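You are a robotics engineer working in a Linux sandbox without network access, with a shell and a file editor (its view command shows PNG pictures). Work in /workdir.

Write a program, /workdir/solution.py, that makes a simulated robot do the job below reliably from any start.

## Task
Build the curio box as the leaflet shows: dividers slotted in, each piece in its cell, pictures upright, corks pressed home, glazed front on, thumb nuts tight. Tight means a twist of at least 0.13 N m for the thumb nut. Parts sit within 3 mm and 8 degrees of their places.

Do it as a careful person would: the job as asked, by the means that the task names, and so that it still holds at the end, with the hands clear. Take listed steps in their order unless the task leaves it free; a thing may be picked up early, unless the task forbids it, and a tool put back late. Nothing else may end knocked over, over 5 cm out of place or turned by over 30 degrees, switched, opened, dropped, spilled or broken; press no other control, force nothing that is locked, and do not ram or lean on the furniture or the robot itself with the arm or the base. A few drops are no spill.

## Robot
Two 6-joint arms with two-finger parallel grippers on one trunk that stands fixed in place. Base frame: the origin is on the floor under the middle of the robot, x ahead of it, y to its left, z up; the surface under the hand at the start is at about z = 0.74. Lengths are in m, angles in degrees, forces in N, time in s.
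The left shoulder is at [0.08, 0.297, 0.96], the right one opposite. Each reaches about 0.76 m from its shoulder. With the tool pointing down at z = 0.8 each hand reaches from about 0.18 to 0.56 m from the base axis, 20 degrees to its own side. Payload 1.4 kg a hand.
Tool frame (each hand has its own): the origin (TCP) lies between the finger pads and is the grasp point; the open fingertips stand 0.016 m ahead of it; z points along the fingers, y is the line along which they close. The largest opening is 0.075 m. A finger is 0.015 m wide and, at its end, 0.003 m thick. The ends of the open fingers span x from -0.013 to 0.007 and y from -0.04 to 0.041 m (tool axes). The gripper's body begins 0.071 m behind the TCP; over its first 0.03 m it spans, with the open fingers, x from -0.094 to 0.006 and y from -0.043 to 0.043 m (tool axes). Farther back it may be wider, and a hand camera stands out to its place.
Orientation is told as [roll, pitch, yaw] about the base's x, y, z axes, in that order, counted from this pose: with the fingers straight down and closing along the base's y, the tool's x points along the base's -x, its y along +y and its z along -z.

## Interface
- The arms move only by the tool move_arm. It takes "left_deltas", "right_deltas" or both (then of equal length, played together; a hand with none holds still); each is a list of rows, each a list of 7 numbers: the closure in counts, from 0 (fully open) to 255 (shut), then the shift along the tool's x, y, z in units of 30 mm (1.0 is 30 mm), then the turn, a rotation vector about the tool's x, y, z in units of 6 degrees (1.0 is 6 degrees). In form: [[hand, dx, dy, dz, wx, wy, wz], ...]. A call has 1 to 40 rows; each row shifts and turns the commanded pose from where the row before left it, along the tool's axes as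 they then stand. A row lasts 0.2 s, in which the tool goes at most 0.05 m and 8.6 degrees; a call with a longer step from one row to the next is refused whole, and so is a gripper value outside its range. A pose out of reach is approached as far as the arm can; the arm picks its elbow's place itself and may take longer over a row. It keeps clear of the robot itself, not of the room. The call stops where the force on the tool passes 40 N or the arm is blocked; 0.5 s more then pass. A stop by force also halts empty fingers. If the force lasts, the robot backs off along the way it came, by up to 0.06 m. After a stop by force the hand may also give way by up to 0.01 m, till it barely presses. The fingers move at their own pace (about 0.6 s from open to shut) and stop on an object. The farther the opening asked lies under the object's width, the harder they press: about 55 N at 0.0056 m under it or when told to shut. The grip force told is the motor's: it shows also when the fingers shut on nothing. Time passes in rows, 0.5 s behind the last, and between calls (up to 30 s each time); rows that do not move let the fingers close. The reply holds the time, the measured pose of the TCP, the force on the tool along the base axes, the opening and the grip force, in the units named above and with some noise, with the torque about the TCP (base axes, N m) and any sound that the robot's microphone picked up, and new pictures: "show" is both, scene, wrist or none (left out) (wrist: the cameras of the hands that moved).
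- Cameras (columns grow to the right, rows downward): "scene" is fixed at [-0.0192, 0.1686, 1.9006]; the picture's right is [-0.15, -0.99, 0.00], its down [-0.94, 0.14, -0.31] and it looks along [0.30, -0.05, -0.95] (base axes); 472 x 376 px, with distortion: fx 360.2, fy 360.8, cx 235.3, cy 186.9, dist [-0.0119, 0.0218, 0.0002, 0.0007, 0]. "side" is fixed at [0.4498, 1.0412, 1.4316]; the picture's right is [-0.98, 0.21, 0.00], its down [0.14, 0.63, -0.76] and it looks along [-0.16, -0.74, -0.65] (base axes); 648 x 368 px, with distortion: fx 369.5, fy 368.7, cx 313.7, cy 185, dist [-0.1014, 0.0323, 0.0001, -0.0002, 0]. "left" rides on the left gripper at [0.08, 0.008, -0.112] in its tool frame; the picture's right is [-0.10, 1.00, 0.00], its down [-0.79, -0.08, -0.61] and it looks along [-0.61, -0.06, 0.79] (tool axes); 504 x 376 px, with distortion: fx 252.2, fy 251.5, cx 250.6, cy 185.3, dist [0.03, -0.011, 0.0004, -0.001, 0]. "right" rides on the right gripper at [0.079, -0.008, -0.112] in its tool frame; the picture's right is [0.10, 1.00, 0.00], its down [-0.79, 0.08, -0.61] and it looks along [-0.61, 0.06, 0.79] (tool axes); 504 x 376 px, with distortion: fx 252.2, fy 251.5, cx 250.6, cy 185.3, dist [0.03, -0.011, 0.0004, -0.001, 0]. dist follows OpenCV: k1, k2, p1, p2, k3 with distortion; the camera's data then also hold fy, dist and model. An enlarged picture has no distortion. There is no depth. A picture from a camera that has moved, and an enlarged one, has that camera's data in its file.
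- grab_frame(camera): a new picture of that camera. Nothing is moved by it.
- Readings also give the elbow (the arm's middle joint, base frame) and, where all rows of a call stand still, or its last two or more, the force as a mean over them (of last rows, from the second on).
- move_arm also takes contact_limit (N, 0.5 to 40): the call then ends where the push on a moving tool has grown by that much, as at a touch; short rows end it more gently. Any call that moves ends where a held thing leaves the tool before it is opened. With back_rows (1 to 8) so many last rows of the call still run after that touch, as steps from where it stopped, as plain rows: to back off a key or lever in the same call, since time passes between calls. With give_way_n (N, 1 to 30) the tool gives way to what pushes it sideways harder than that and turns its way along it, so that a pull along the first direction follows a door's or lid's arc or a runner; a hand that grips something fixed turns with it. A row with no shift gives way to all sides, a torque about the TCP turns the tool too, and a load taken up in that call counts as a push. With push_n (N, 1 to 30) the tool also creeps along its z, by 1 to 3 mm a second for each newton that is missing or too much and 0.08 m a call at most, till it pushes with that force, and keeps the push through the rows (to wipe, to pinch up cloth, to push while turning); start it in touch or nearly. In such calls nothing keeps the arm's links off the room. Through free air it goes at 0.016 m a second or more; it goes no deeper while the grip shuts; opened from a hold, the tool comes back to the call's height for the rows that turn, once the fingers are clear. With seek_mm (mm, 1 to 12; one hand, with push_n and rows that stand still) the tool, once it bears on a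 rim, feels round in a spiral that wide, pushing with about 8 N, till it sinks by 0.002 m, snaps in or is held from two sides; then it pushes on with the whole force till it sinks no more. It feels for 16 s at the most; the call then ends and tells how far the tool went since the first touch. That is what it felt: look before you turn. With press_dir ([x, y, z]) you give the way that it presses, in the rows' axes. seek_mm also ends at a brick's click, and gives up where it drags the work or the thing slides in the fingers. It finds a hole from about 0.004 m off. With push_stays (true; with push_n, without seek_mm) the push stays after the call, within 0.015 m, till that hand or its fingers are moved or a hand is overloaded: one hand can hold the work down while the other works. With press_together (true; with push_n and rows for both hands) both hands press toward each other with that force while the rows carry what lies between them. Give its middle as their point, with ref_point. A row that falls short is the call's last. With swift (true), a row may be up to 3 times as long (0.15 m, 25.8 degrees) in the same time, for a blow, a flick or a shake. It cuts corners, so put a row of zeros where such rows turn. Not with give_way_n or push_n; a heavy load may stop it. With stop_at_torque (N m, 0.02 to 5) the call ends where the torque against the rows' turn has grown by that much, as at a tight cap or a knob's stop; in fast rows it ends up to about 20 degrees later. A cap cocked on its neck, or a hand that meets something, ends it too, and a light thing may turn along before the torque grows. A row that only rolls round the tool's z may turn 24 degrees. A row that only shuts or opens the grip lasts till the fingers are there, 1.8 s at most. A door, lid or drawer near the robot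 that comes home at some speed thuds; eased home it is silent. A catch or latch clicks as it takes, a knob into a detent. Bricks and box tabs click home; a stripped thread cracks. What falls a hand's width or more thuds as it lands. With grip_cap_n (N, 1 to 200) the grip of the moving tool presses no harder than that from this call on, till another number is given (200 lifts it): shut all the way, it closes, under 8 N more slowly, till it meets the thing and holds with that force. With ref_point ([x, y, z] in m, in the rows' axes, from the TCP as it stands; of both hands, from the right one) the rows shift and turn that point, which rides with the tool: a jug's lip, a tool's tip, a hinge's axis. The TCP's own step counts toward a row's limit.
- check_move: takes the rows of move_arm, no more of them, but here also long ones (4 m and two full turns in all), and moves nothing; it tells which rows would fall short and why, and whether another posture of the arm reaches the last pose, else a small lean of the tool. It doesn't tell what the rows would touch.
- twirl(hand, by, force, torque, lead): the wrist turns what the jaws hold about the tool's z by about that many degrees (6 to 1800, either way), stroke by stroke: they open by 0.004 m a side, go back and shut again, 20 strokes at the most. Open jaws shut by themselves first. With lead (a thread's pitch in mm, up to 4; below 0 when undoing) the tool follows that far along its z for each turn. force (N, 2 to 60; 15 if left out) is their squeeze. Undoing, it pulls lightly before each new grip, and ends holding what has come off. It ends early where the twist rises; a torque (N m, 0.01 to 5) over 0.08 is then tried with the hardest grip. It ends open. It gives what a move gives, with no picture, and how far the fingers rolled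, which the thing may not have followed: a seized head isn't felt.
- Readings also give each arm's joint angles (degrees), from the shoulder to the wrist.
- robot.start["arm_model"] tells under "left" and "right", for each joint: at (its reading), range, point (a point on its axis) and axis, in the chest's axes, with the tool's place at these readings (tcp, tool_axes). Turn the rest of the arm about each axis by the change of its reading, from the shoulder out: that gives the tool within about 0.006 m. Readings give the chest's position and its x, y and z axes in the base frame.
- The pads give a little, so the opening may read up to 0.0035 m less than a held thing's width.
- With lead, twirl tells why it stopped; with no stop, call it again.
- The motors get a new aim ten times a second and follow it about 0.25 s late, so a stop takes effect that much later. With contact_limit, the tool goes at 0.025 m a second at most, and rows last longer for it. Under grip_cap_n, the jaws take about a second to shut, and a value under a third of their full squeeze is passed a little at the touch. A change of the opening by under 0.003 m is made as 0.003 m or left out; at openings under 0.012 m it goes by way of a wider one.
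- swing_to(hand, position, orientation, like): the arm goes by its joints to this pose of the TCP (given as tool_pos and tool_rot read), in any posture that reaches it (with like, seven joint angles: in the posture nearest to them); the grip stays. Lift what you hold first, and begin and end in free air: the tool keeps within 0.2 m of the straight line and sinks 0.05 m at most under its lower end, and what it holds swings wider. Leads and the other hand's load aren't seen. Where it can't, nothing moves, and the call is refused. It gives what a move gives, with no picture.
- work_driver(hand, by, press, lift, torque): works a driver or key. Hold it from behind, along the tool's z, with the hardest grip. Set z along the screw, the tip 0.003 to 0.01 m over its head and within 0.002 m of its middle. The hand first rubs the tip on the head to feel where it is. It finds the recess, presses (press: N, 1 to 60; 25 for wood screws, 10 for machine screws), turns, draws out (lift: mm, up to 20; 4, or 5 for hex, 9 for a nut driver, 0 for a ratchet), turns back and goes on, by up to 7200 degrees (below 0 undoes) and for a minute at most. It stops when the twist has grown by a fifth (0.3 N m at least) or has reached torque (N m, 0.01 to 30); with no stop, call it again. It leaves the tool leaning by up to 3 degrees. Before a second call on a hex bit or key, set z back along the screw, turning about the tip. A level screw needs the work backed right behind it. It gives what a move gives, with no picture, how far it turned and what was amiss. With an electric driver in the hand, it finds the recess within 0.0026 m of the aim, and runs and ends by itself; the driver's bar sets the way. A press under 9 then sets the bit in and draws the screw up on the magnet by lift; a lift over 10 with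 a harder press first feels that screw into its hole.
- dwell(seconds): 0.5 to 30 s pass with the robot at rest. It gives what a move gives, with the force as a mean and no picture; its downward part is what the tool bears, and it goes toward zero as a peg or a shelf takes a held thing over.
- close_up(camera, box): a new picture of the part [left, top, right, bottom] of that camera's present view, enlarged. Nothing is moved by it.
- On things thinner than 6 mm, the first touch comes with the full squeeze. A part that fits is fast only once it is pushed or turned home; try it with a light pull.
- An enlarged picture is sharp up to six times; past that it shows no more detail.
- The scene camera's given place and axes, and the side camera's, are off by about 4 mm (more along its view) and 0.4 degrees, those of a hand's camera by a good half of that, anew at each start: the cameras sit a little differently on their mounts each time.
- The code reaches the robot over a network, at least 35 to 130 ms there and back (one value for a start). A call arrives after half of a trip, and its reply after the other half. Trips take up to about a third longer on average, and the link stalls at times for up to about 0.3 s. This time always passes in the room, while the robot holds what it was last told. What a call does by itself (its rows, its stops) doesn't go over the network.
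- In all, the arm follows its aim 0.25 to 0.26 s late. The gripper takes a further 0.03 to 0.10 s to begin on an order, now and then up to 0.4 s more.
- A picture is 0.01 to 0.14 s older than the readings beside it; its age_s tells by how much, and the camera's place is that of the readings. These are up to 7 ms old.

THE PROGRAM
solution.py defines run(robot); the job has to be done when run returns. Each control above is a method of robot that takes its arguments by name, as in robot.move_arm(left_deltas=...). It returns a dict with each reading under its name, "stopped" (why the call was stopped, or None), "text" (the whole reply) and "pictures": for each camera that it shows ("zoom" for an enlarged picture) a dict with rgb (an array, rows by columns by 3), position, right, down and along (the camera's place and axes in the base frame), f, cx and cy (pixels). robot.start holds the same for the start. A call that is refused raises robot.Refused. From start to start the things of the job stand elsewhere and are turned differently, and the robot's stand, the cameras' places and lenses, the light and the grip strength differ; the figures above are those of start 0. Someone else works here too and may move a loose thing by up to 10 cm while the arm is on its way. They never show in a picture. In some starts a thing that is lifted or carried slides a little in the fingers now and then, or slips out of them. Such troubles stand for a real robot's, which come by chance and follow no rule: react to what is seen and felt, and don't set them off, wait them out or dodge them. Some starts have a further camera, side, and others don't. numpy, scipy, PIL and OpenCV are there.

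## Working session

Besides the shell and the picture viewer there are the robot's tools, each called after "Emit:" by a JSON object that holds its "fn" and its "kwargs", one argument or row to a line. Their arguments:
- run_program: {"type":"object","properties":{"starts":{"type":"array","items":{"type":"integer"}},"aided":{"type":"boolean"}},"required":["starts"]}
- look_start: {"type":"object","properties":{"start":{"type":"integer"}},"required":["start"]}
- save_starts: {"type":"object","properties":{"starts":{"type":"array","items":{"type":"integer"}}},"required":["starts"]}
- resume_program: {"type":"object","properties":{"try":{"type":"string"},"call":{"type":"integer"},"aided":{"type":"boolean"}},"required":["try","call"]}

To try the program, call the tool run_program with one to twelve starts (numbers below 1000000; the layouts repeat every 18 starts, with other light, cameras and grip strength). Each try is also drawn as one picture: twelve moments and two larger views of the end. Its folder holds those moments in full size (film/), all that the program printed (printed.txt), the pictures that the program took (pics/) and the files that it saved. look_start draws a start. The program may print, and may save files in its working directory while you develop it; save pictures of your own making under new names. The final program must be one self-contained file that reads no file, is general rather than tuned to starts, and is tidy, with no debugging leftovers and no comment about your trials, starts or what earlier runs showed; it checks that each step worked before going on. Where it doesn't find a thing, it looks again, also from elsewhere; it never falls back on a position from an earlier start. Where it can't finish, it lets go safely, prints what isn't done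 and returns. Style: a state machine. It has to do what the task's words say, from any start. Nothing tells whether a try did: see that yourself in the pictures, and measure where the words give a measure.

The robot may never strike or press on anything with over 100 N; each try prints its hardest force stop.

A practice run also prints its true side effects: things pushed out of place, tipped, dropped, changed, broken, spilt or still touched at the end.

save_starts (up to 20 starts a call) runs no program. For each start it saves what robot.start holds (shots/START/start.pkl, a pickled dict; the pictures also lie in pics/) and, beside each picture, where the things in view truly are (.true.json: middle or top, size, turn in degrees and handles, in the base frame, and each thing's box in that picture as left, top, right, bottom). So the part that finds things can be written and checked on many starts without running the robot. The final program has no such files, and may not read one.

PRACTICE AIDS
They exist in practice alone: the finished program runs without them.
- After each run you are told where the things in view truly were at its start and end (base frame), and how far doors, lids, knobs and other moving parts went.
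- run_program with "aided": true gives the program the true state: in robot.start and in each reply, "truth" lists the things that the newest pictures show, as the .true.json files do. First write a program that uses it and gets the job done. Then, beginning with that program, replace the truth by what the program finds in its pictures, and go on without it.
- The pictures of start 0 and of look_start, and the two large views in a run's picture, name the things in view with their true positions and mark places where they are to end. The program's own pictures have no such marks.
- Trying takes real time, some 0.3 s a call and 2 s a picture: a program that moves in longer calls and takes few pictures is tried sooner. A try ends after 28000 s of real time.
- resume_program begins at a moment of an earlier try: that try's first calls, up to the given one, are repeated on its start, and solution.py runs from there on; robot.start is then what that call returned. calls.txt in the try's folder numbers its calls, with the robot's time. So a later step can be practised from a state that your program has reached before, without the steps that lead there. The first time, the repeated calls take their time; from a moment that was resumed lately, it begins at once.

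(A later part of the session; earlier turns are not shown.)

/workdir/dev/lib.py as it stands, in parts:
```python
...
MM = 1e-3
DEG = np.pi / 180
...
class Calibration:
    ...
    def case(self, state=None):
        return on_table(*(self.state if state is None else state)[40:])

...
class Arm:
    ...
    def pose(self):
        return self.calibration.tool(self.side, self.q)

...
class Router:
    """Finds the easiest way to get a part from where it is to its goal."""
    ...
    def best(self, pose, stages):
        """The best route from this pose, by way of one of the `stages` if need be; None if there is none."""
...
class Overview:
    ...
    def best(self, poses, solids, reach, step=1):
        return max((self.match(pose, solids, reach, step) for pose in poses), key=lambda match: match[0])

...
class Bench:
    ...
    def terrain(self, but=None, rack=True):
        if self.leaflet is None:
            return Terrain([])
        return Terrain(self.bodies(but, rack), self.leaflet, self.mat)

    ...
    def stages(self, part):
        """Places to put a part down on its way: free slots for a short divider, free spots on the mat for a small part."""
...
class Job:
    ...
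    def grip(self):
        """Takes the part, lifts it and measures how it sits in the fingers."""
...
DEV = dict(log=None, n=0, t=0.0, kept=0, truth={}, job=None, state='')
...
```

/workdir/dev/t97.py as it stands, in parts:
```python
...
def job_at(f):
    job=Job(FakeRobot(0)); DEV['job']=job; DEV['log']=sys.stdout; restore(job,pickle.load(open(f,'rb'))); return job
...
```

```bash
cd /workdir && cat dev/t97.py dev/t99.py dev/t104.py; cat dev/hooks.py
```

```text
from tools import *
def job_at(f):
    job=Job(FakeRobot(0)); DEV['job']=job; DEV['log']=sys.stdout; restore(job,pickle.load(open(f,'rb'))); return job
def cals(n=24):
    return [pickle.load(open(sorted(glob.glob(r+'/ck/*_choose.pkl'))[0],'rb'))['cal'] for r in sorted(glob.glob('/workdir/runs/05[01]_start*'))][:n]
if __name__=='__main__':
    job=job_at('/workdir/runs/051_start58/ck/1030_approach.pkl'); b=job.bench; part=job.part; arm=job.arms[1]; T=b.terrain(part); E=Terrain([])
    print(part.pose[:2,3]/MM, b.rack[:2,3]/MM, yaw_of(b.rack)/DEG, b.leaflet[:2,3]/MM)
    ahead=bearing('right',part.pose[:3,3])
    def reach(lean,roll,terrain,z=.026):
        axes=pointing(ahead,lean*DEG)@rot_z(roll*DEG)
        for r in np.arange(.79,.68,-.001):
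            tip=np.r_[(SHOULDER['right']+toward(ahead)*r)[:2],TABLE_Z+z]; tool=frame(axes,tip-axes@[0,0,.016])
            q=inverse('right',tool)
            if (q>JOINT_LOW).all() and (terrain is None or (arm.slack(arm.angles(tool))>3*DEG and (terrain==1 or strain(arm,tool,0,terrain,.03)<np.inf))): return round(r/MM)
    for lean in (58,63,68,72,75): print(lean,[(roll,reach(lean,roll,None),reach(lean,roll,1),reach(lean,roll,T)) for roll in (-90,90,60,-60)])
    for c in cals(): job.calibration.__dict__.update(c); print([reach(l,90,1) for l in (63,68,72)],end=' ')
from t90 import *
def load_at(run,call,state):
    robot=Replay(run,first_pic(run,call)-1); job=Job(robot); DEV['job']=job; DEV['log']=sys.stdout; CONFIG['max']=-1
    restore(job,pickle.load(open(f'/workdir/runs/{run}/ck/{call:04d}_{state}.pkl','rb')))
    arm=job.route.arm; data=robot.grab_frame(arm.side)['pictures'][arm.side]
    def pic():
        p=Picture(data); p.pose=arm.camera; return p
    arm.picture=pic; return job,arm
if __name__=='__main__':
  for f in sorted(glob.glob('/workdir/runs/05[01]*/log.txt')):
    run=f.split('/')[3]
    for c in re.findall(r'== check glazed front call (\d+)',open(f).read()):
        job,arm=load_at(run,int(c),'check'); print(run,end=''); 
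        if job.bench.in_place(arm,job.part) is None: print(' none',job.bench.score)
from t97 import *
import lib
def kept(f):
    d=pickle.load(open(f,'rb')); job=Job(FakeRobot(0)); DEV['job']=job; DEV['log']=sys.stdout; CONFIG['max']=-1; restore(job,d['job'])
    p=mk(dict(rgb=cv2.imdecode(d['rgb'],1),pose=d['pose'],told=d['told'],focal=d['focal'],centre=d['centre']))
    arm=min(job.arms,key=lambda a:norm(a.camera[:3,3]-d['pose'][:3,3])); return job,arm,p,d
if __name__=='__main__':
  for n in (1638,1669,1700,1732):
    job,arm,p,d=kept(f'/workdir/runs/054_start2005/k/{n}_sight.pkl'); b=job.bench
    scenery=[TABLE,arm.hand()]+[(q.pose,q.bulk) for q in b.parts if q.placed and q.small]
    print(n,'old',d['fit']['score'],mmdeg(inv(b.case)@d['fit']['pose']))
    out=[]
    for yaw in (-3,-1.5,0,1.5,3):
      for x in (-6,0,6):
        for y in (-6,0,6):
          c=frame(None,arm.pose[:3,3]); start=c@at(yaw=yaw*DEG)@inv(c)@b.case@at(x*MM,y*MM)
          fit=Fit([p],start,b.marks(),scenery,np.array([.004]*3+[.01]*3),axes=arm.pose,reach=6,rounds=(4,3,2,2))
          out.append((round(fit.score,2),yaw,x,y,mmdeg(inv(b.case)@fit.pose)))
    for o in sorted(out,key=lambda o:-o[0])[:4]: print('   ',*o)


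# ---- development hooks (never in the final program)
import os, re, pickle, time, traceback, json, resource
np.set_printoptions(precision=1, suppress=True, linewidth=400)
DEV = dict(log=None, n=0, t=0.0, kept=0, truth={}, job=None, state='')
def _fmt(a):
    if isinstance(a, np.ndarray) and a.shape == (4, 4):
        v = untwist(a); return '[' + ' '.join(f'{x:.1f}' for x in v[:3] / MM) + ' | ' + ' '.join(f'{x:.1f}' for x in v[3:] / DEG) + ']'
    if isinstance(a, np.ndarray):
        return '[' + ' '.join(f'{x:.1f}' for x in a.ravel()) + ']'
    if isinstance(a, (float, np.floating)): return f'{a:.2f}'
    if isinstance(a, (tuple, list)): return '(' + ' '.join(map(_fmt, a)) + ')'
    if isinstance(a, dict): return '{' + ', '.join(f'{k}: {_fmt(v)}' for k, v in a.items()) + '}'
    return str(a)
def note(*a):
    if DEV['log'] is None: DEV['log'] = open('log.txt', 'w', 1)
    print(' '.join(map(_fmt, a)), file=DEV['log'])
def keep(tag, picture, fit=None, scenery=None, when=True):
    if not (when or CONFIG.get('all')) or DEV['kept'] > CONFIG.get('max', 250): return
    os.makedirs('k', exist_ok=True); DEV['kept'] += 1; name = f"k/{DEV['n']:04d}_{tag}"
    im = np.ascontiguousarray(picture.rgb).copy()
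    if fit is not None:
        for view in fit.views:
            if view.picture is picture:
                for u, w in zip(picture.pixels(apply(fit.pose, view.points)), getattr(view, 'weight', np.zeros(len(view.points)))):
                    cv2.circle(im, (int(round(u[0] * 8)), int(round(u[1] * 8))), 7, (255, 0, 0) if w > .3 else (0, 0, 255), -1, cv2.LINE_AA, 3)
    cv2.imwrite(name + '.jpg', im[..., ::-1], [cv2.IMWRITE_JPEG_QUALITY, 88])
    job = DEV['job']; d = dict(rgb=cv2.imencode('.png', picture.rgb)[1], pose=picture.pose, told=picture.told, focal=picture.focal, centre=picture.centre,
             job=snapshot(job), fit=fit and dict(pose=fit.pose, start=fit.start, axes=fit.axes, score=fit.score), scenery=[b[0] for b in scenery or ()], truth=DEV['truth'])
    pickle.dump(d, open(name + '.pkl', 'wb'))
    if when: note('    kept', name)
def true_of(name, near):
    kind = name.split()[-1]; first = name.split()[0]; out = []
    for key, things in DEV['truth'].items():
        if kind in key and (first in key or kind == 'front'): out += things
    case = DEV['truth'].get('black curio case')
    if not out or not case or near is None: return None
    t = min(out, key=lambda t: norm(np.array(t['centre'][:2]) - near[:2, 3])); job = DEV['job']
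    yaw = case[0]['yaw'] * DEG; yaw += np.pi * round(wrap(yaw_of(job.bench.case) - yaw) / np.pi)
    C = on_table(*case[0]['centre'][:2], yaw)
    return apply(inv(C), t['centre']) / MM, 'tilt', t.get('tilt'), 'yaw', wrap(t['yaw'] * DEG - yaw) / DEG, t.get('foot_top_z'), 'case', inv(job.bench.case) @ C
def true_at(name, near, robot):
    robot.grab_frame(camera=DEV['job'].route.arm.side); kind = name.split()[-1]; first = name.split()[0]
    out = [t for key, things in DEV['truth'].items() if kind in key and first in key for t in things]
    if not out: return None
    t = min(out, key=lambda t: norm(np.array(t['centre'][:2]) - near[:2, 3])); return np.array(t['centre']) / MM, t.get('tilt'), t['yaw']
def true_rack(robot):
    robot.grab_frame(camera=DEV['job'].route.arm.side)
    return [(np.array(t['centre']) / MM - [0, 0, 740], t.get('tilt')) for key, things in DEV['truth'].items() if 'divider' in key or 'rack' in key for t in things if t['centre'][1] < -.05]
class Logged:
    def __init__(s, r):
        s.r = r; s.start = r.start; s.Refused = r.Refused; s.see(r.start)
        if r.start['time'] > 0: s.start = {**pickle.load(open('/workdir/shots/0/start.pkl', 'rb')), 'time': r.start['time']}
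    def see(s, reply):
        DEV['t'] = reply.get('time', DEV['t']); T = {}
        for t in reply.get('truth') or []: T.setdefault(t['name'], []).append(t)
        DEV['truth'] = {**DEV['truth'], **T}
        for line in (reply.get('text') or '').split('\n') if 'time' in reply and DEV['n'] else ():
            if line and not line.startswith(('left_', 'right_', 'chest', 'time:', 'picture', 'truth', 'Picture', 'stops so far')) and 'allow a turn' not in line: note('    TEXT', DEV['n'], line[:260])
    def __getattr__(s, k):
        f = getattr(s.r, k)
        def g(**kw):
            DEV['n'] += 1; reply = f(**kw); s.see(reply)
            for side in SIDES:
                if side + '_deltas' in kw and k == 'move_arm':
                    if 'calls' not in DEV: DEV['calls'] = open('moves.txt', 'w', 1)
                    arm = DEV['job'] and DEV['job'].arms[side == 'right']; rows = kw[side + '_deltas']; p = np.array(reply[side + '_tool_pos'])
                    print(DEV['n'], side[0], len(rows), f"c{rows[-1][0]:.0f}", kw.get('grip_cap_n', ''), 'p', _fmt(p / MM - [0, 0, 740]), 'lag', arm and _fmt((arm.command[:3, 3] - p) / MM + 1e-9), 'q', _fmt(np.array(reply[side + '_joint angles'])),
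                          'F', _fmt(np.array(reply[side + '_ft_force'])), f"w {reply[side + '_width'] / MM:.1f} {reply[side + '_finger_force']}", file=DEV['calls'])
            return reply
        return g
def snapshot(job):
    b = job.bench; r = job.route
    return dict(n=DEV['n'], cal=dict(job.calibration.__dict__), bench={k: v for k, v in b.__dict__.items() if k not in ('robot', 'parts')},
                parts=[{k: v for k, v in p.__dict__.items() if k in PART_KEYS} for p in b.parts],
                arms=[{k: v for k, v in a.__dict__.items() if k not in ('robot', 'calibration', 'reply')} for a in job.arms],
                job={k: v for k, v in job.__dict__.items() if isinstance(v, (bool, int, float, np.ndarray, type(None))) and k != 'route'},
                part=b.parts.index(job.part), route=r and {**r._asdict(), 'arm': job.arms.index(r.arm)}, state=DEV['state'])
PART_KEYS = ('pose', 'placed', 'done', 'tries', 'goal')
def restore(job, d):
    job.calibration.__dict__.update(d['cal']); job.bench.__dict__.update(d['bench']); job.__dict__.update(d['job'])
    for p, v in zip(job.bench.parts, d['parts']): p.__dict__.update(v)
    for a, v in zip(job.arms, d['arms']): a.__dict__.update(v)
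    job.part = job.bench.parts[d['part']]; job.route = d['route'] and Route(**{**d['route'], 'arm': job.arms[d['route']['arm']]})
try: CONFIG = json.load(open('/workdir/dev/config.json'))
except Exception: CONFIG = {}
def start_number():
    m = re.search(r'start(\d+)', os.getcwd()); return m.group(1) if m else ''
def resumed(job, state):
    DEV['job'] = job
    if CONFIG.get('exec'): exec(open(CONFIG['exec']).read(), globals())
    if job.robot.start['time'] > 0:
        d = pickle.load(open(CONFIG['resume'], 'rb')); restore(job, d); DEV['n'] = d['n']; state = getattr(job, d['state'])
        for p in job.bench.parts: p.tries = 0
    return state
def entered(job, state):
    DEV['state'] = state.__name__; only = CONFIG.get('only', {}).get(start_number()) or CONFIG.get('only', {}).get('all')
    if only and state == job.choose:
        for p in job.bench.parts:
            if not any(w in p.name for w in only): p.done = True
    note(f"== {state.__name__} {job.part.name} call {DEV['n']} t {DEV['t']:.0f} cpu {time.process_time():.0f} mem {resource.getrusage(resource.RUSAGE_SELF).ru_maxrss // 1024}")
    os.makedirs('ck', exist_ok=True); pickle.dump(snapshot(job), open(f"ck/{DEV['n']:04d}_{state.__name__}.pkl", 'wb'))
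    if DEV['t'] > CONFIG.get('until', 1e9) and state != job.finish: raise SystemExit
def crashed(job):
    note('CRASH', traceback.format_exc()); print('CRASH', traceback.format_exc()[-300:]); DEV['crashes'] = DEV.get('crashes', 0) + 1
    return job.recover if DEV['crashes'] < 2 else None
```

```bash
cd /workdir/dev && cat > t106.py <<'EOF'
from t97 import *
import io, contextlib
def check(run):
    out=[]
    seen=set()
    for f in sorted(glob.glob(f'/workdir/runs/{run}/ck/*_choose.pkl')):
        job=job_at(f); DEV['log']=open('/dev/null','w')
        w=[p for p in job.bench.parts if not p.done]
        if not w or w[0].placed or not w[0].small: continue
        p=w[0]
        near=[t for t in w if t.name==p.name and t.pose is not None and t.pose[0,3]<0.27]
        if not near: continue
        key=(p.name,len([t for t in w if t.name==p.name]))
        if key in seen: continue
        seen.add(key)
        t=time.time()
        for piece in near:
            router=Router(job.arms,p,job.bench.case@p.goal,job.bench.terrain(piece))
            r=router.best(piece.pose,job.bench.stages(p))
            print(run,p.name,(piece.pose[:2,3]/MM).round(),r and (round(r.cost,1),r.deed,r.arm.side,round(np.arccos(-r.grip[2,2])/DEG)),round(time.time()-t,1),flush=True)
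for run in sys.argv[1:]: check(run)
EOF
(timeout 280 python3 t106.py 054_start1998 054_start2004 > /tmp/a.txt 2>&1 &) ; timeout 280 python3 t106.py 051_start67 050_start64 > /tmp/b.txt 2>&1; sleep 5; cat /tmp/a.txt /tmp/b.txt
```

```text
054_start1998 red jar [197. 137.] (np.float64(12.9), 'stage', 'left', 10) 1.1
054_start1998 cork [210.  83.] (np.float64(4.2), 'insert', 'left', 10) 0.3
054_start1998 cork [270. -51.] (np.float64(3.3), 'insert', 'left', 10) 0.8
054_start1998 cork [202. 272.] None 1.1
054_start1998 cork [210.  83.] (np.float64(3.8), 'insert', 'left', 10) 0.3
054_start1998 cork [202. 272.] None 0.6
054_start1998 cork [202. 272.] None 0.4
054_start1998 red reel [187.   6.] (np.float64(12.8), 'stage', 'right', 20) 1.8
054_start2004 cork [223. 136.] (np.float64(3.5), 'insert', 'left', 0) 0.3
054_start2004 cork [243.  34.] (np.float64(3.7), 'insert', 'left', 10) 0.8
054_start2004 cork [243.  34.] (np.float64(4.0), 'insert', 'left', 10) 0.4
054_start2004 red reel [ 240. -227.] (np.float64(6.2), 'insert', 'left', 30) 0.4
054_start2004 watch block [260. -14.] (np.float64(12.0), 'stage', 'right', 0) 0.6
054_start2004 bee block [ 224. -141.] (np.float64(11.3), 'stage', 'right', 0) 1.2
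051_start67 blue jar [196.  78.] (np.float64(17.4), 'stage', 'right', 0) 1.9
051_start67 red jar [ 231. -250.] (np.float64(9.6), 'insert', 'left', 40) 1.0
051_start67 green jar [ 198. -310.] (np.float64(13.8), 'stage', 'right', 20) 0.9
051_start67 cork [227. -96.] (np.float64(3.6), 'insert', 'right', 0) 0.5
051_start67 cork [236.   0.] (np.float64(3.9), 'insert', 'left', 10) 1.1
051_start67 cork [236. -46.] (np.float64(3.8), 'insert', 'right', 10) 1.7
051_start67 cork [236.   0.] (np.float64(3.5), 'insert', 'left', 10) 0.6
051_start67 cork [236. -46.] (np.float64(3.7), 'insert', 'left', 20) 1.1
051_start67 cork [236. -46.] (np.float64(3.9), 'insert', 'left', 0) 0.5
050_start64 cork [ 234. -195.] (np.float64(4.8), 'insert', 'left', 20) 0.4
050_start64 cork [255. 132.] (np.float64(3.0), 'insert', 'left', 10) 0.9
050_start64 cork [ 234. -195.] (np.float64(5.0), 'insert', 'left', 20) 0.5
050_start64 cork [ 234. -195.] (np.float64(3.9), 'insert', 'right', 0) 0.5
050_start64 red reel [ 240. -339.] (np.float64(5.6), 'insert', 'right', 20) 0.5
```

```bash
cd /workdir && cat src/p8_bench.py src/p9_insert.py src/pa_fasten.py
```

```text
# ---------------------------------------------------------------------------------------------
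# What is known of the bench

class Bench:
    """The poses of the case, the rack, the leaflet and the parts, and the ways to measure them.

    Of the fixed cameras, the one that looks down most steeply serves as the scene camera. `checked` lists the places
    that a hand's camera has looked at, each with the name of what it found there, or with None.
    """

    def __init__(self, robot):
        self.robot, self.parts, pictures = robot, kit(), robot.start["pictures"]
        self.camera = min((name for name in pictures if name not in SIDES), key=lambda name: pictures[name]["along"][2])
        self.case = self.rack = self.home = self.leaflet = self.mat = self.spaces = self.unseen = None
        self.fix, self.checked = np.eye(4), []

    def missing(self):
        return [part for part in self.parts if part.pose is None]

    def others(self, but=None):
        return [part for part in self.parts if part is not but and part.pose is not None]

    def stock(self):
        """The dividers in the rack."""
        return [part for part in self.others() if part.kind == "divider"
                and (np.abs((inv(self.rack) @ part.pose)[:2, 3]) < [0.15, 0.048]).all()]

    def bodies(self, but=None, rack=True):
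        parts = [part for part in self.others(but) if rack or part not in self.stock()]
        return [(self.case, CASE)] + [(self.rack, RACK)] * rack + [(part.pose, part.bulk) for part in parts]

    def covers(self):
        """All that stands on the mat, with the panes of the glazed front."""
        return self.bodies() + [(part.pose, FRONT_PANE) for part in self.others() if part.kind == "front"]

    def terrain(self, but=None, rack=True):
        if self.leaflet is None:
            return Terrain([])
        return Terrain(self.bodies(but, rack), self.leaflet, self.mat)

    def marks(self):
        """The case with the large parts that are built in."""
        return CASE + [Posed(part.goal, solid) for part in self.parts if part.placed and not part.small
                       for solid in part.solids]

    def in_case(self, pose):
        return (np.abs((inv(self.case) @ pose)[:2, 3]) < [0.135, 0.072]).all()

    def rack_marks(self):
        """The rack with the dividers that are in it."""
        return RACK + [Posed(inv(self.rack) @ part.pose, solid) for part in self.stock() for solid in part.solids]

    def move_case(self, pose):
        for part in self.others() if self.case is not None else ():
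            if self.in_case(part.pose):
                part.pose = pose @ inv(self.case) @ part.pose
        self.case = pose

    def move_rack(self, pose):
        if self.rack is None:
            self.rack = self.home = pose
            for part, (_, (x, y)) in zip(self.parts, RACK_SLOTS):
                part.pose = pose @ at(x * MM, y * MM, 5 * MM)
        for part in self.stock():
            part.pose = pose @ inv(self.rack) @ part.pose
        self.rack = pose

    def move_all(self, change):
        """Corrects all that the scene camera has told."""
        self.fix, self.case, self.rack, self.home, self.leaflet = (
            change @ pose for pose in (self.fix, self.case, self.rack, self.home, self.leaflet))
        self.mat, self.spaces, self.unseen = (apply(change, points) for points in (self.mat, self.spaces, self.unseen))
        for part in self.others():
            part.pose = change @ part.pose

    def scene(self):
        picture = Picture(self.robot.grab_frame(camera=self.camera)["pictures"][self.camera])
        picture.pose = self.fix @ picture.told
        return picture

    def find_case(self, whole, hiding):
        """Finds the case in the scene picture. The first time, its size also tells the camera's true height."""
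        view = Overview([whole], BENCH, hiding)
        view.keep_to(view.outline())
        contents = [Posed(part.goal, solid) for part in self.parts if part.placed and part.small for solid in part.solids]
        likeness, pose = view.find_large(self.marks() + contents, self.case)
        zoom = close_up(self.robot, self.camera, whole, apply(pose, block_hull((-160, 160), (-95, 95), (0, 60)).corners()))
        fit = Fit([zoom], pose, self.marks(), [TABLE, (pose, contents)],
                  [0.005, 0.005, 0.01 if self.case is None else 1e-4, 1e-3, 1e-3, 0.03], reach=12)
        note("find_case", likeness, fit.score, inv(pose) @ fit.pose, inv(pose if self.case is None else self.case) @ fit.pose)  #D
        if likeness < 0.5 or fit.score < 0.35:
            raise Trouble("the case isn't found")
        if self.case is None:
            self.fix = levelled(fit.pose) @ inv(fit.pose)
            whole.pose = self.fix @ whole.told
        self.move_case(levelled(fit.pose))

    def find_leaflet(self, view, hiding):
        """Finds the leaflet, which faces the robot from behind the case."""
        fits = []
        for y in (-0.15, 0, 0.15):
            pose = on_table(self.case[0, 3] + 0.15, self.case[1, 3] + y)
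            for reach, step in ((0.08, 4), (0.02, 2)):
                pose = view.match(pose, LEAFLET, reach, step)[1]
            fits += [Fit(view.pictures[:1], pose @ at(y=aside), LEAFLET, [TABLE, (self.case, CASE), *hiding],
                         [0.01, 0.01, 0.001, 0.001, 0.001, 0.05], reach=8, blind=True) for aside in (0, -0.02, 0.02)]
        self.leaflet = levelled(max(fits, key=lambda fit: fit.score + 2 * view.match(levelled(fit.pose), LEAFLET, 3 * MM, 2)[0]).pose)
        note("leaflet", (self.leaflet - self.case)[:2, 3] / MM)  #D

    def survey(self, arms):
        """Finds everything that the scene camera shows."""
        whole, hiding = self.scene(), [PLATE] + [arm_body(arm) for arm in arms]
        self.find_case(whole, hiding)
        view = Overview(scan(self.robot, self.camera, whole, BENCH), BENCH, hiding)
        self.mat = view.outline()
        inland = cv2.erode(view.keep_to(self.mat), np.ones((21, 21)), borderValue=0) > 0
        self.spaces = view.points[::20, ::20][inland[::20, ::20]]
        view.hide([(self.case, self.marks())])
        likeness, rack = view.find_large(FULL_RACK if self.rack is None else self.rack_marks(), self.rack)
        if likeness < 0.5:
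            raise Trouble("the rack isn't found")
        self.move_rack(rack)
        view.hide([(rack, FULL_RACK)], 3)
        front = next(part for part in self.parts if part.kind == "front")
        if not front.placed and (front.pose is None or not self.in_case(front.pose)):
            likeness, pose = view.find_large(FRONT)
            front.pose = None if likeness < 0.5 else self.case @ front.goal if self.in_case(pose) else pose
            view.hide([(pose, FRONT_PANE)] * (likeness > 0.5), 3)
        if self.leaflet is None:
            self.find_leaflet(view, hiding)
        view.hide([(self.leaflet, EASEL)], 3)
        self.unseen = view.points[::10, ::10][(inland & ~view.seen)[::10, ::10]]
        self.assign(view, [part for part in self.parts if part.small and not part.placed])

    def assign(self, view, parts):
        """Shares out the spots in a view among these parts. A part whose place is hidden stays where it was."""
        def known(spot):
            pose = max(spot.values(), key=lambda match: match[0])[1]
            return next((name for place, name in self.checked[::-1] if gap_xy(place, pose) < 0.012), "")

        spots = [spot for spot in view.find_small({part.name: part.solids for part in parts}) if known(spot) is not None]
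        scores = np.full((len(parts), len(spots) + len(parts)), 0.58)
        for row, part in zip(scores, parts):
            row[:len(spots)] = [spot[part.name][0] + 0.3 * (known(spot) == part.name)
                                + 0.06 * (part.pose is not None and gap_xy(part.pose, spot[part.name][1]) < 0.02) for spot in spots]
        for part, column in zip(parts, linear_sum_assignment(scores, maximize=True)[1]):
            if column < len(spots):
                part.pose = spots[column][part.name][1]
            elif part.pose is not None and view.share(view.seen, apply(part.pose, part.middle)) > 0.7:
                part.pose = None
        note("assign", len(spots), [p.name for p in parts if p.pose is None], np.sort(scores.max(1))[:3])  #D

    def disturbed(self):
        """Whether the scene picture shows bare mat where something should be. Small parts that are gone count as missing."""
        view = Overview([self.scene()], BENCH)
        gone = [part for part in self.others() if part.small and not part.placed
                and view.share(view.bare, apply(part.pose, part.middle)) > 0.65]
        for part in gone:
            note("gone", part.name, part.pose[:2, 3] / MM)  #D
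            part.pose = None
        points = [apply(self.case, [x, y, 0.02]) for x in (-0.12, 0.12) for y in (-0.055, 0.055)]
        points += [apply(self.rack, [x, y, 0.012]) for x in (-0.135, 0.135) for y in (-0.03, 0.03)]
        points += [apply(part.pose, [x, y, 0.006]) for part in self.others() if part.kind == "front"
                   for x in (-0.133, 0.133) for y in (-0.07, 0.07)]
        shares = [view.share(view.bare, point) for point in points]
        if max(shares) > 0.4: note("disturbed", max(shares), points[int(np.argmax(shares))] / MM)  #D
        return bool(gone) or max(shares) > 0.65

    def sight(self, arm, hiding=(), fix=None):
        """A picture of the hand's camera and the tool's pose, both set right by the case that it shows, or else by `fix`."""
        picture = arm.picture()
        scenery = [TABLE, arm.hand(), *hiding] + [(part.pose, part.bulk) for part in self.parts if part.placed and part.small]
        best = None
        for reach in (9, 26):
            fit = Fit([picture], self.case, self.marks(), scenery, np.array([0.004] * 3 + [0.01] * 3) * reach / 9,
                      axes=arm.pose, reach=reach, rounds=(4, 3, 2, 2))
            best = fit if best is None or fit.score > best.score + 0.05 else best
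            if best.score > 0.55:
                break
        self.score = best.score, best.count  #D
        if best.score < 0.45: keep("sight", picture, best, scenery)  #D
        if best.score > (0.3 if fix is None else 0.4):
            fix = self.case @ inv(best.pose)
        elif fix is None:
            raise Trouble("the hand's camera doesn't show the case where it was")
        picture.pose = fix @ picture.pose
        return picture, fix @ arm.pose

    def follow_case(self, arm, tool, share=1.0):
        """Moves the case toward where the arm's readings put it, given the tool's pose from a sight."""
        self.move_case(blend(self.case, levelled(arm.pose @ inv(tool) @ self.case), share))

    def close_fit(self, arm, picture, tool, part, pose, sigma, axes=None, scenery=(), depths=(-4, -2, 2, 4)):
        """Fits a small part to a close-up. `sigma` holds in the tool's axes unless others are given."""
        zoom = close_up(self.robot, arm.side, picture, part.around(pose, 1.3))
        middle, scenery = apply(pose, part.middle), [arm.hand(tool, 1.0), *scenery]
        variants = [shifted(pose, unit(middle - zoom.pose[:3, 3]) * depth * MM) for depth in depths]
        fit = Fit([zoom], pose, part.bulk, scenery, sigma, axes=frame(tool[:3, :3] if axes is None else axes, middle),
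                  reach=24, blind=True, rounds=(5, 4, 3, 2), variants=variants)
        keep("close", zoom, fit, scenery, fit.score < 0.5)  #D
        return fit

    def find_rack(self, picture, hiding):
        """Measures the rack in a picture of a hand's camera. Tells whether it shows it standing on the mat."""
        around = [self.rack @ at(x * MM, y * MM, 0, turn * DEG)
                  for x in (-14, 0, 14) for y in range(-18, 19, 6) for turn in range(-6, 7, 3)]
        fits = []
        for reach, variants in ((14, ()), (8, around)):
            if not fits or fits[0].score < 0.55:
                fits.append(Fit([picture], self.rack, self.rack_marks(), [TABLE, *hiding], [0.01, 0.01, 1e-4, 1e-3, 1e-3, 0.05],
                                reach=reach, variants=variants))
        fit = max(fits, key=lambda fit: fit.score)
        note("  rack", [fit.score for fit in fits], fit.count, inv(self.rack) @ fit.pose, "home", inv(self.home) @ fit.pose)  #D
        keep("rack", picture, fit, [TABLE, *hiding], fit.score < 0.6)  #D
        if fit.score > 0.35:
            self.move_rack(levelled(fit.pose))
        return fit.score > 0.35

    def guesses(self, arm, picture, part):
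        """What may stand at a small part's place on the mat: the likeliest parts, one of a kind, with their poses."""
        here, best = levelled(part.pose), {}
        view = Overview([picture], here[:2, 3] + np.array([[-0.09], [0.09]]), [arm.hand(), (self.rack, RACK), (self.case, CASE)])
        for rival in {rival.name: rival for rival in self.parts + [part] if rival.small and not rival.placed}.values():
            if rival.kind == "block":
                drawn, pose = read_block(picture, here, rival.name, 17, range(-42, 43, 6))
                likeness = (drawn + view.match(pose, rival.solids, 3 * MM)[0]) / 2
            else:
                likeness, pose = view.match(here, rival.solids, 0.016)
            likeness += 0.03 * (rival is part) + 0.07 * (rival.kind == part.kind)
            if likeness > best.get(rival.kind, [0.55])[0]:
                best[rival.kind] = likeness, rival, pose
        note("  locate", part.name, [(g[1].name, g[0], (inv(here) @ g[2])[:2, 3] / MM) for g in best.values()])  #D
        ranked = sorted(best.values(), key=lambda guess: -guess[0])
        return [(rival, pose) for likeness, rival, pose in ranked if likeness > ranked[0][0] - 0.12 or rival.kind == part.kind]

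    def hover_fit(self, arm, picture, part, pose):
        scenery = [TABLE, arm.hand()] + (self.bodies(part) if not part.small or self.in_case(pose) else [(self.case, CASE)])
        sigma = [0.002 if part.kind == "divider" else 0.006, 0.006, 0.001, 0.002, 0.002, 1e-4 if part.turns is ROUND else 0.05]
        fit = Fit([picture], pose, part.solids, scenery, sigma, reach=16 if part.kind == "front" else 6)
        note("  hover", fit.score, fit.count, inv(pose) @ fit.pose)  #D
        keep("hover", picture, fit, scenery, fit.score < 0.4)  #D
        return fit

    def verify(self, arm, picture, part, guesses):
        """The best fit of a small part to a close-up, from these guesses at its pose."""
        rough = sorted((self.hover_fit(arm, picture, part, pose) for pose in guesses), key=lambda fit: -fit.score)
        tried, fits = [], []
        for pose in [fit.pose for fit in rough] + guesses[:1]:
            if all(fit.score < 0.7 and gap_xy(pose, other) > 1.5 * MM for fit, other in zip(fits, tried)):
                tried.append(pose)
                fits.append(self.close_fit(arm, picture, arm.pose, part, pose, [0.003] * 3 + [0.002, 0.002, 1e-4 if part.turns is ROUND else 0.03],
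                                           np.eye(3), self.bodies(part) if self.in_case(pose) else ()))
< truncated lines 255-345 >
...ST, CAMERA])
        face = self.goal[:3, 1] if part.kind == "divider" else UP
        options = []
        for yaw, lean, distance, row in itertools.product(np.arange(0, 131, 15) * np.sign(SHOULDER[arm.side][1]),
                                                          (0, 12, 24, 36, 48), (0.29, 0.33, 0.38), (-0.15, -0.36)):
            pose = looking_at(helper, marks.mean(0), pointing(yaw * DEG, lean * DEG), distance, row)
            q, camera = helper.angles(pose), pose @ helper.calibration.mounts[helper.side]
            if helper.slack(q) < 6 * DEG or camera[0, 3] < 0.15:
                continue
            body = body_points(helper, q)
            if terrain.clearance(body - UP * 0.02, 12) and busy.query(body[::3])[0].min() > 0.085 + 0.01 * min(part.tries, 3):
                local, rays = apply(inv(camera), marks), marks - camera[:3, 3]
                seen = np.mean((np.abs(local[:, :2] / local[:, 2:]) < [0.93, 0.7]).all(1)
                               & (cast([holder, helper.hand(pose)], camera[:3, 3], rays)[1] > 1))
                options.append((seen**2 * min(abs(unit(rays.mean(0)) @ face), 0.55) / distance**0.5, pose))
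        note("helper", len(options), max([o[0] for o in options] + [0]))  #D
        return max(options, key=lambda option: option[0])[1] if options else None

    def sight(self, arm, hiding):
        """Like the bench's sight. Where the camera is too low to show the case, the last correction holds."""
        picture, tool = self.bench.sight(arm, hiding, self.fixes.get(arm))
        self.fixes[arm] = tool @ inv(arm.pose)
        return picture, tool

    def look(self, wide=False):
        """The part's relative pose."""
        picture, self.tool = self.sight(self.arm, [(self.arm.pose @ self.held, self.part.bulk)])
        if not self.part.small:
            self.fit_large(picture, wide)
        elif wide:
            pose = self.tool @ self.held
            fit = self.bench.close_fit(self.arm, picture, self.tool, self.part, pose, [0.002, 0.0005, 0.002, 0.01, 0.03, 0.01])
            note("  in hand", fit.score, inv(self.tool) @ fit.pose @ inv(self.held))  #D
            if fit.score > 0.6 and np.abs(apply(fit.pose, self.part.points) - apply(pose, self.part.points)).max() > 1.2 * MM:
                self.held = inv(self.tool) @ fit.pose
        relative = inv(self.goal) @ self.tool @ self.held
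        note("  look", relative, self.bench.score, self.arm.force)  #D
        return relative

    def fit_large(self, picture, wide):
        """Measures how a large part hangs in the fingers."""
        bench, part, tool = self.bench, self.part, self.tool
        pictures, holder = [picture], (tool, self.arm.hand()[1] + [CAMERA])
        scenery = [TABLE, (bench.case, bench.marks()), holder]
        if self.helper:
            side, stand = self.sight(self.helper, [holder, (tool @ self.held, part.bulk)])
            pictures.insert(0, close_up(bench.robot, self.helper.side, side, part.around(tool @ self.held, [1.1, 1.1, 1.4])))
            scenery.append(self.helper.hand(stand))

        def fitted(pose, **search):
            return Fit(pictures, pose, part.solids, scenery, [0.004, 0.0005, 0.004, 0.01, 0.05, 0.004], axes=tool,
                       blind=part.kind == "divider", **search)

        held = part.pinched(self.held, self.held[1, :3].round())
        fit = fitted(tool @ held)
        for reach, angles, enough in ((14, range(-12, 13, 2), 1.0 if wide else 0.7), (70, range(-48, 49, 3), 0.6)):
            if fit.score <= enough:
                turned = [tool @ frame(rot_y(angle * DEG)) @ held for angle in angles if angle]
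                fit = max(fit, fitted(tool @ held, reach=reach, variants=turned), key=lambda fit: fit.score)
        if part.kind == "divider" and fit.score < 0.88:
            slid = [fitted(fit.pose @ at(x * MM)) for x in (-9, -6, -3, 3, 6, 9)]
            fit = max([fit] + [other for other in slid if other.score > fit.score + 0.02], key=lambda fit: fit.score)
        note("  large", fit.score, fit.count, inv(tool) @ fit.pose @ inv(self.held))  #D
        DEV["fit"] = fit  #D
        if fit.score < 0.6: keep("large", pictures[0], fit, scenery)  #D
        if fit.score > 0.45:
            self.held = inv(tool) @ fit.pose

    def straighten(self):
        """Measures the part in the fingers. A divider that has tipped in them is set on the rim, which turns it back."""
        held, slope = self.held, self.look(wide=True)[2, 0]
        if self.part.kind == "divider" and abs(slope) > 0.13:
            self.held, hover = held, self.arm.aim
            rest = self.tool_at(at(-np.sign(slope) * 0.025, 0.008, self.depth))
            self.arm.line(raised(hover, 0.04), raised(rest, 0.08))
            self.arm.line(rest, step=8 * MM, pause=2)
            self.arm.line(raised(rest, 0.04), hover, pause=2)
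            self.look(wide=True)

    def align(self, wanted, probes, tolerance):
        """Comes down again and again, learning the arm's error, till the probes are where `wanted` puts them."""
        rounds = [(1.0, 0.01)] * (not self.bias.any()) + [(gain, 0) for gain in (0.8, 0.6, 0.5, 0.5, 0.4, 0.4, 0.4)]
        for gain, height in rounds:
            target = raised(self.tool_at(wanted), height)
            self.arm.come_down(target, self.bias)
            reached = self.look()
            if norm((self.tool - target)[:3, 3]) > 0.03:
                raise Trouble("the hand is held back")
            if (np.abs(apply(reached, probes) - apply(wanted, probes)) < np.multiply(tolerance, MM)).all():
                break
            self.bias += (self.arm.angles(target) - self.arm.angles(self.tool)) * gain
        return reached

    def command(self, poses):
        self.arm.swing(*(self.arm.angles(self.tool_at(relative)) + self.bias for relative in poses))

    def drop_in(self):
        """Lowers the part into its seat, starting a little elsewhere each time it bears on the rim. Tells whether it is in."""
        arm, kind = self.arm, self.part.kind
        probes = np.array([(x, y, 0) for x, y in {"front": STUDS, "block": [(-15, -20), (15, 20)]}.get(kind, [(0, 0)])]) * MM

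        def height():
            offsets = apply(self.look(), probes) - probes
            return offsets[:, 2].max() if np.abs(offsets[:, :2]).max() < 3.2 * MM else np.inf

        ahead, entered = rot_z(yaw_of(inv(self.held) @ frame(DOWN))), max(self.depth - 2 * MM, self.depth / 2)
        for x, y, _ in self.SPOTS * MM @ ahead.T:
            reached = self.align(at(x, y, self.depth + 4.5 * MM), probes, (0.5, 0.45, 2) if len(probes) == 1 else (0.65, 0.65, 2.5))
            arm.sink(reached[2, 3] - self.depth + 4.5 * MM)
            now = height()
            if now > entered:
                arm.wiggle(2 * MM, 1)
                now = height()
            for depth, limit in ((self.depth, 1.7), (2 * MM, 2.6), (3 * MM, 2.6)) if now < entered else ():
                arm.sink(depth, 4)
                arm.wiggle(2 * MM, 1)
                if height() < min(limit * MM, entered):
                    return True
            if kind == "block" and 0.8 * MM < abs(now - self.depth) < 2.5 * MM:
                self.rest_on_rim(now)
            arm.line(raised(self.tool_at(at(x, y, self.depth)), 0.012), step=10 * MM)
        return False

    def rest_on_rim(self, height):
        """Corrects the part's distance from the camera, as it bears on the rim of its seat and seems to be at this height."""
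        ray = self.held[:3, 3] - self.arm.calibration.mounts[self.arm.side][:3, 3]
        self.held = shifted(self.held, ray * 0.8 * (self.depth - height) / (self.tool[2, :3] @ ray))

    def slot_in(self):
        """Feeds a divider in, first the end near the hand, then the other one. Tells whether it is down."""
        grip, half = inv(self.held), self.part.points[:, 0].max()
        end = np.sign(grip[0, 3] if abs(grip[0, 3]) > 0.012 else grip[0, 0])
        ends = np.array([[end * half, 0, 0], [-end * half, 0, 0]])

        def posed(height, rise, near=0.0, far=0.0, back=0.0):
            """The near end at a height over the rim, the far end higher, each of them aside, and both drawn back (all in mm)."""
            turn = rot_z(end * (near - far) * MM / 2 / half) @ rot_y(end * rise * MM / 2 / half)
            return at(end * (half + back * MM), near * MM, self.depth + height * MM) @ frame(turn) @ at(-end * half)

        def offsets():
            """How far each end is from the mouth of its groove, in mm."""
            return (apply(self.look(), ends) - ends - UP * self.depth) / MM

        def enters(index, aside):
            """Lowers one end into its groove, and moves it to and fro where it bears on the rim."""
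            height, back = (-4, 0) if index == 0 else (-5 - self.RISE, 1.5)
            self.command([posed(height + above, self.RISE, aside, aside, back) for above in (4, 2, 0)])
            for amount in (3, 6, 9, 0):
                now = offsets()[:index + 1]
                if now[index, 2] < -1.5 - 0.5 * index or not amount:
                    return now[index, 2] < -1.5 and (np.abs(now[:, :2]) < 2.2).all()
                self.command([posed(height, self.RISE, aside + way * amount * (1 - index), aside + way * amount * (1 + index / 2), back)
                              for way in (0.5, 1, 1, 0, -0.5, -1, -1, 0, 0.5, 0)])

        for aside in (0, 0.5, -0.5):
            self.align(posed(4, self.RISE, aside, aside), ends, [(0.8, 0.45, 2), (3, 0.8, 3)])
            if enters(0, aside) and enters(1, aside):
                break
            self.command([posed(height, self.RISE, aside, aside) for height in (0, 6, 12)])
        else:
            return False
        height = -4 - self.RISE / 2
        for _ in range(8):
            self.command([posed(height - step, 0) for step in (4, 8, 12)])
            now = offsets()[:, 2]
            if now.mean() > height - 2:
                if now.max() < 4 - self.depth / MM:
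                    return True
                self.arm.wiggle(2 * MM)
            height = now.mean()
        return False


# ---------------------------------------------------------------------------------------------
# Pressing a cork and screwing a nut

def press_cork(bench, arm, target):
    """Presses with the shut fingertips, which `target` sets on the cork. Tells whether the cork has gone home."""
    bias = np.zeros(6)
    arm.line(raised(target, 0.016))
    for gain in (1.0, 0.7, 0.5):
        arm.come_down(raised(target, 0.005), bias)
        bias += (arm.angles(raised(target, 0.005)) - arm.angles(bench.sight(arm)[1])) * gain

    def bear(forces, pause):
        arm.swing(*(arm.leaning(arm.angles(target) + bias, FINGERTIP, -UP * force) for force in forces), pause=pause)

    def height_under(*forces):
        bear(forces, 2)
        tool = bench.sight(arm)[1]
        note("  press", forces[-1], (apply(inv(target), apply(tool, FINGERTIP)) - FINGERTIP) / MM, (apply(tool, FINGERTIP)[2] - TABLE_Z) / MM, arm.force, bench.score, true_of("cork", tool))  #D
        return (apply(tool, FINGERTIP)[2] - TABLE_Z) / MM

    snaps, before = arm.heard, height_under(0, 3, 6, 8)
    bear((12, 16, 20, 23, 26, 28), 3)
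    note("  pressed", arm.force)  #D
    after = height_under(22, 16, 10, 6)
    arm.line(raised(target, 0.01), raised(target, HOVER))
    note("  snaps", arm.heard - snaps)  #D
    return arm.heard > snaps or after < min(before - 0.9, CORK_HOME + 17.5) or after < CORK_HOME + 16.6


class Screwing:
    """Screws a nut down in strokes. Each goes clockwise through `angle` from the tool's pose `start`."""
    PITCH, NEAR, STEP, TIGHT = 0.8, 1.4, 6 * DEG, 0.2

    def __init__(self, bench, arm, nut, grip):
        cost, start, self.angle = stroke(arm, nut.pose, grip, bench.terrain(nut))
        note("  stroke", cost, self.angle / DEG, inv(start) @ arm.pose)  #D
        if cost == np.inf:
            raise Trouble("there is no room to turn it")
        self.bench, self.arm, self.nut, self.start = bench, arm, nut, inv(nut.pose) @ start
        self.height, self.bias, self.free = (nut.pose[2, 3] - TABLE_Z) / MM, np.zeros(6), []

    def nut_at(self, lift=0.0):
        return raised(self.bench.case @ self.nut.goal, (self.height + lift - NUT_CAUGHT) * MM)

    def tool_at(self, angle, lift=0.0):
        return self.nut_at(lift) @ at(yaw=-angle) @ self.start

    def arc(self, first, last, lift, bias):
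        angles = np.linspace(first, last, int(abs(last - first) / (7.5 * DEG)) + 2)[1:]
        return [self.arm.angles(self.tool_at(angle, lift)) + bias for angle in angles]

    def back(self):
        """Opens the jaws and turns back."""
        self.arm.jaws(NUT_OPENING)
        self.arm.swing(*self.arc(self.angle, 0, 2, self.bias), *self.arc(0, 0, 0, self.bias))

    def measure(self):
        """Measures the nut's height and how far the open jaws are off it. Tells whether the nut is seen on its stud."""
        bench, arm = self.bench, self.arm
        picture, tool = bench.sight(arm)
        fit = bench.close_fit(arm, picture, tool, self.nut, self.nut_at(), [0.003] * 3 + [0.002] * 3, np.eye(3))
        note("  nut", self.height, (fit.pose[2, 3] - TABLE_Z) / MM, fit.score, inv(self.nut_at()) @ fit.pose, "tool", inv(self.tool_at(0)) @ tool, bench.score)  #D
        seen = fit.score > 0.45 and gap_xy(fit.pose, self.nut_at()) < 8 * MM
        if seen:
            tool = shifted(tool, (self.nut_at() - fit.pose)[:3, 3] * [1, 1, 0])
            self.height = np.clip((self.height + (fit.pose[2, 3] - TABLE_Z) / MM) / 2, NUT_SEATED - 0.5, NUT_CAUGHT + 0.5)
        self.bias += (arm.angles(self.tool_at(0)) - arm.angles(tool)) * 0.5
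        lack = inv(tool) @ self.tool_at(0)
        bench.follow_case(arm, tool, 0.3)
        self.nut.pose = self.nut_at()
        if norm(lack[:3, 3]) > 3 * MM:
            arm.nudge(arm.pose @ lack)
        return seen

    def grasp(self):
        """Shuts the jaws with the hardest grip. Tells whether they hold the nut."""
        self.arm.jaws(0, grip_cap_n=200)
        return 14 * MM < self.arm.width < 22 * MM

    def turn(self):
        """One stroke, in small steps once the nut is nearly down. Tells whether it is tight."""
        arm, twists = self.arm, []
        steps = int(self.angle / self.STEP) if self.height < NUT_SEATED + self.NEAR else 2
        for first, last in itertools.pairwise(np.linspace(0, self.angle, steps + 1)):
            arm.swing(*self.arc(first, last, -2, 0))
            twists.append(arm.torque[2])
            if steps > 2 and len(twists) > 1 and np.mean(twists[-2:]) > np.median(self.free or [0.06]) + self.TIGHT:
                note("  tight", np.array(twists) * 100, self.free)  #D
                return True
        note("  twists", np.array(twists) * 100, arm.force, arm.width / MM)  #D
        self.free += twists * (steps == 2)
        self.height = max(self.height - self.PITCH * self.angle / (2 * np.pi), NUT_SEATED - 0.5)
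        return False
```

```bash
cd /workdir && grep -n -A6 "route \[20[0-9].[0-9] 27" runs/054_start1998/log.txt | head -60; grep -n -B12 -m1 "robot's body" runs/054_start2004/log.txt | cut -c1-260; grep -n "PLATE" src/*.py | head -20
```

```text
333:  route [201.5 271.8] (4.87 insert left 10.00 1.65 0.00 [380.2 328.4])
334-== approach cork call 500 t 492 cpu 56 mem 257
335-  locate cork ((cork 1.04 [-0.0 -1.5]) (black reel 0.57 [-3.0 6.0]) (thumb nut 0.72 [-0.0 -3.0]))
336-  hover 0.69 58 [-0.7 0.0 0.0 | -0.0 0.0 -0.0]
337-  hover 0.71 58 [-0.7 -1.5 -0.0 | 0.0 0.0 -0.0]
338-  close 0.95 82 [-0.0 -0.1 -0.5 | -0.0 -0.0 -0.0]
339-== grip cork call 505 t 507 cpu 56 mem 257
--
367:  route [201.5 271.8] (4.51 insert left 10.00 1.65 0.00 [309.8 271.6])
368-== approach cork call 553 t 553 cpu 60 mem 257
369-  locate cork ((cork 1.05 [-1.5 0.0]) (black reel 0.58 [-9.0 1.5]) (thumb nut 0.71 [-0.0 -1.5]))
370-  hover 0.68 63 [0.5 -1.1 0.1 | 0.0 -0.0 -0.0]
371-  hover 0.68 63 [-1.0 -1.1 0.0 | 0.0 -0.0 -0.0]
372-  close 0.91 76 [0.3 -0.0 -1.3 | 0.0 0.0 -0.0]
373-== grip cork call 557 t 558 cpu 60 mem 257
--
405:  route [201.5 271.8] (4.60 insert left 10.00 1.65 0.00 [359.8 137.5])
406-== approach cork call 614 t 615 cpu 66 mem 257
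407-  locate cork ((cork 1.08 [-1.5 0.0]) (black reel 0.62 [-4.5 -1.5]) (thumb nut 0.71 [-1.5 0.0]))
408-  hover 1.00 61 [0.2 0.1 0.2 | -0.0 0.0 0.0]
409-  hover 0.98 61 [-1.3 0.1 0.2 | -0.0 0.0 0.0]
410-  close 0.88 69 [0.3 -0.1 -1.4 | -0.0 0.0 0.0]
411-== grip cork call 618 t 619 cpu 66 mem 257
485-  look [-0.5 0.3 1.6 | 0.1 0.0 0.2] (0.81 403) [0.0 -0.2 1.2]
486-  look [-0.5 0.5 -0.1 | 0.1 0.2 0.1] (0.78 400) [-0.4 -0.5 6.0]
487-== check watch block call 721 t 775 cpu 74 mem 241
488-  offset 1.00 82 [-0.5 0.2 0.2 | -0.2 -0.0 0.1] (0.81 681)
489-  true ([-96.0 -30.7 19.0] tilt 0 yaw 0.00 (0.75 0.77) case [-1.5 0.5 0.0 | 0.0 0.0 0.3])
490-== choose watch block call 723 t 775 cpu 74 mem 241
491-  route [224.0 -141.0] (5.87 insert left 10.00 0.00 -0.00 [371.9 247.0])
492-== approach bee block call 724 t 775 cpu 74 mem 241
493-  locate bee block ((bee block 0.97 [1.3 1.2]) (thumb nut 0.84 [-4.2 -11.6]))
494-  hover 0.69 112 [0.2 -0.5 0.6 | -0.0 0.0 1.3]
495-  close 0.96 111 [-0.3 -0.5 1.1 | 0.0 -0.0 -0.1]
496-== grip bee block call 728 t 780 cpu 75 mem 241
497:    TEXT 729 left hand out of reach, approached as far as the arm can: row 2 (row 2: the arm would meet the robot's body; short by 0.007 m and 1.0 degrees)
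src/p3_models.py:109:PLATE = (on_table(0, 0), [block_hull((-120, 168), (-445, 445), (100, 123))])
src/p6_parts.py:10:PALM_EDGES, PLATE_CORNER = PALM.edges()[0], np.array([0.184, np.inf, TABLE_Z + 0.13])
src/p6_parts.py:87:    if (q < JOINT_LOW).any() or (q > JOINT_HIGH).any() or (apply(pose, PALM_EDGES) < PLATE_CORNER).all(1).any():
src/p8_bench.py:114:        whole, hiding = self.scene(), [PLATE] + [arm_body(arm) for arm in arms]
src/pb_job.py:204:                view = Overview([picture], area, [PLATE, arm.hand(), (bench.leaflet, EASEL)])
src/pb_job.py:464:        self.bench.find_case(self.bench.scene(), [PLATE] + [arm_body(arm) for arm in self.arms])
```

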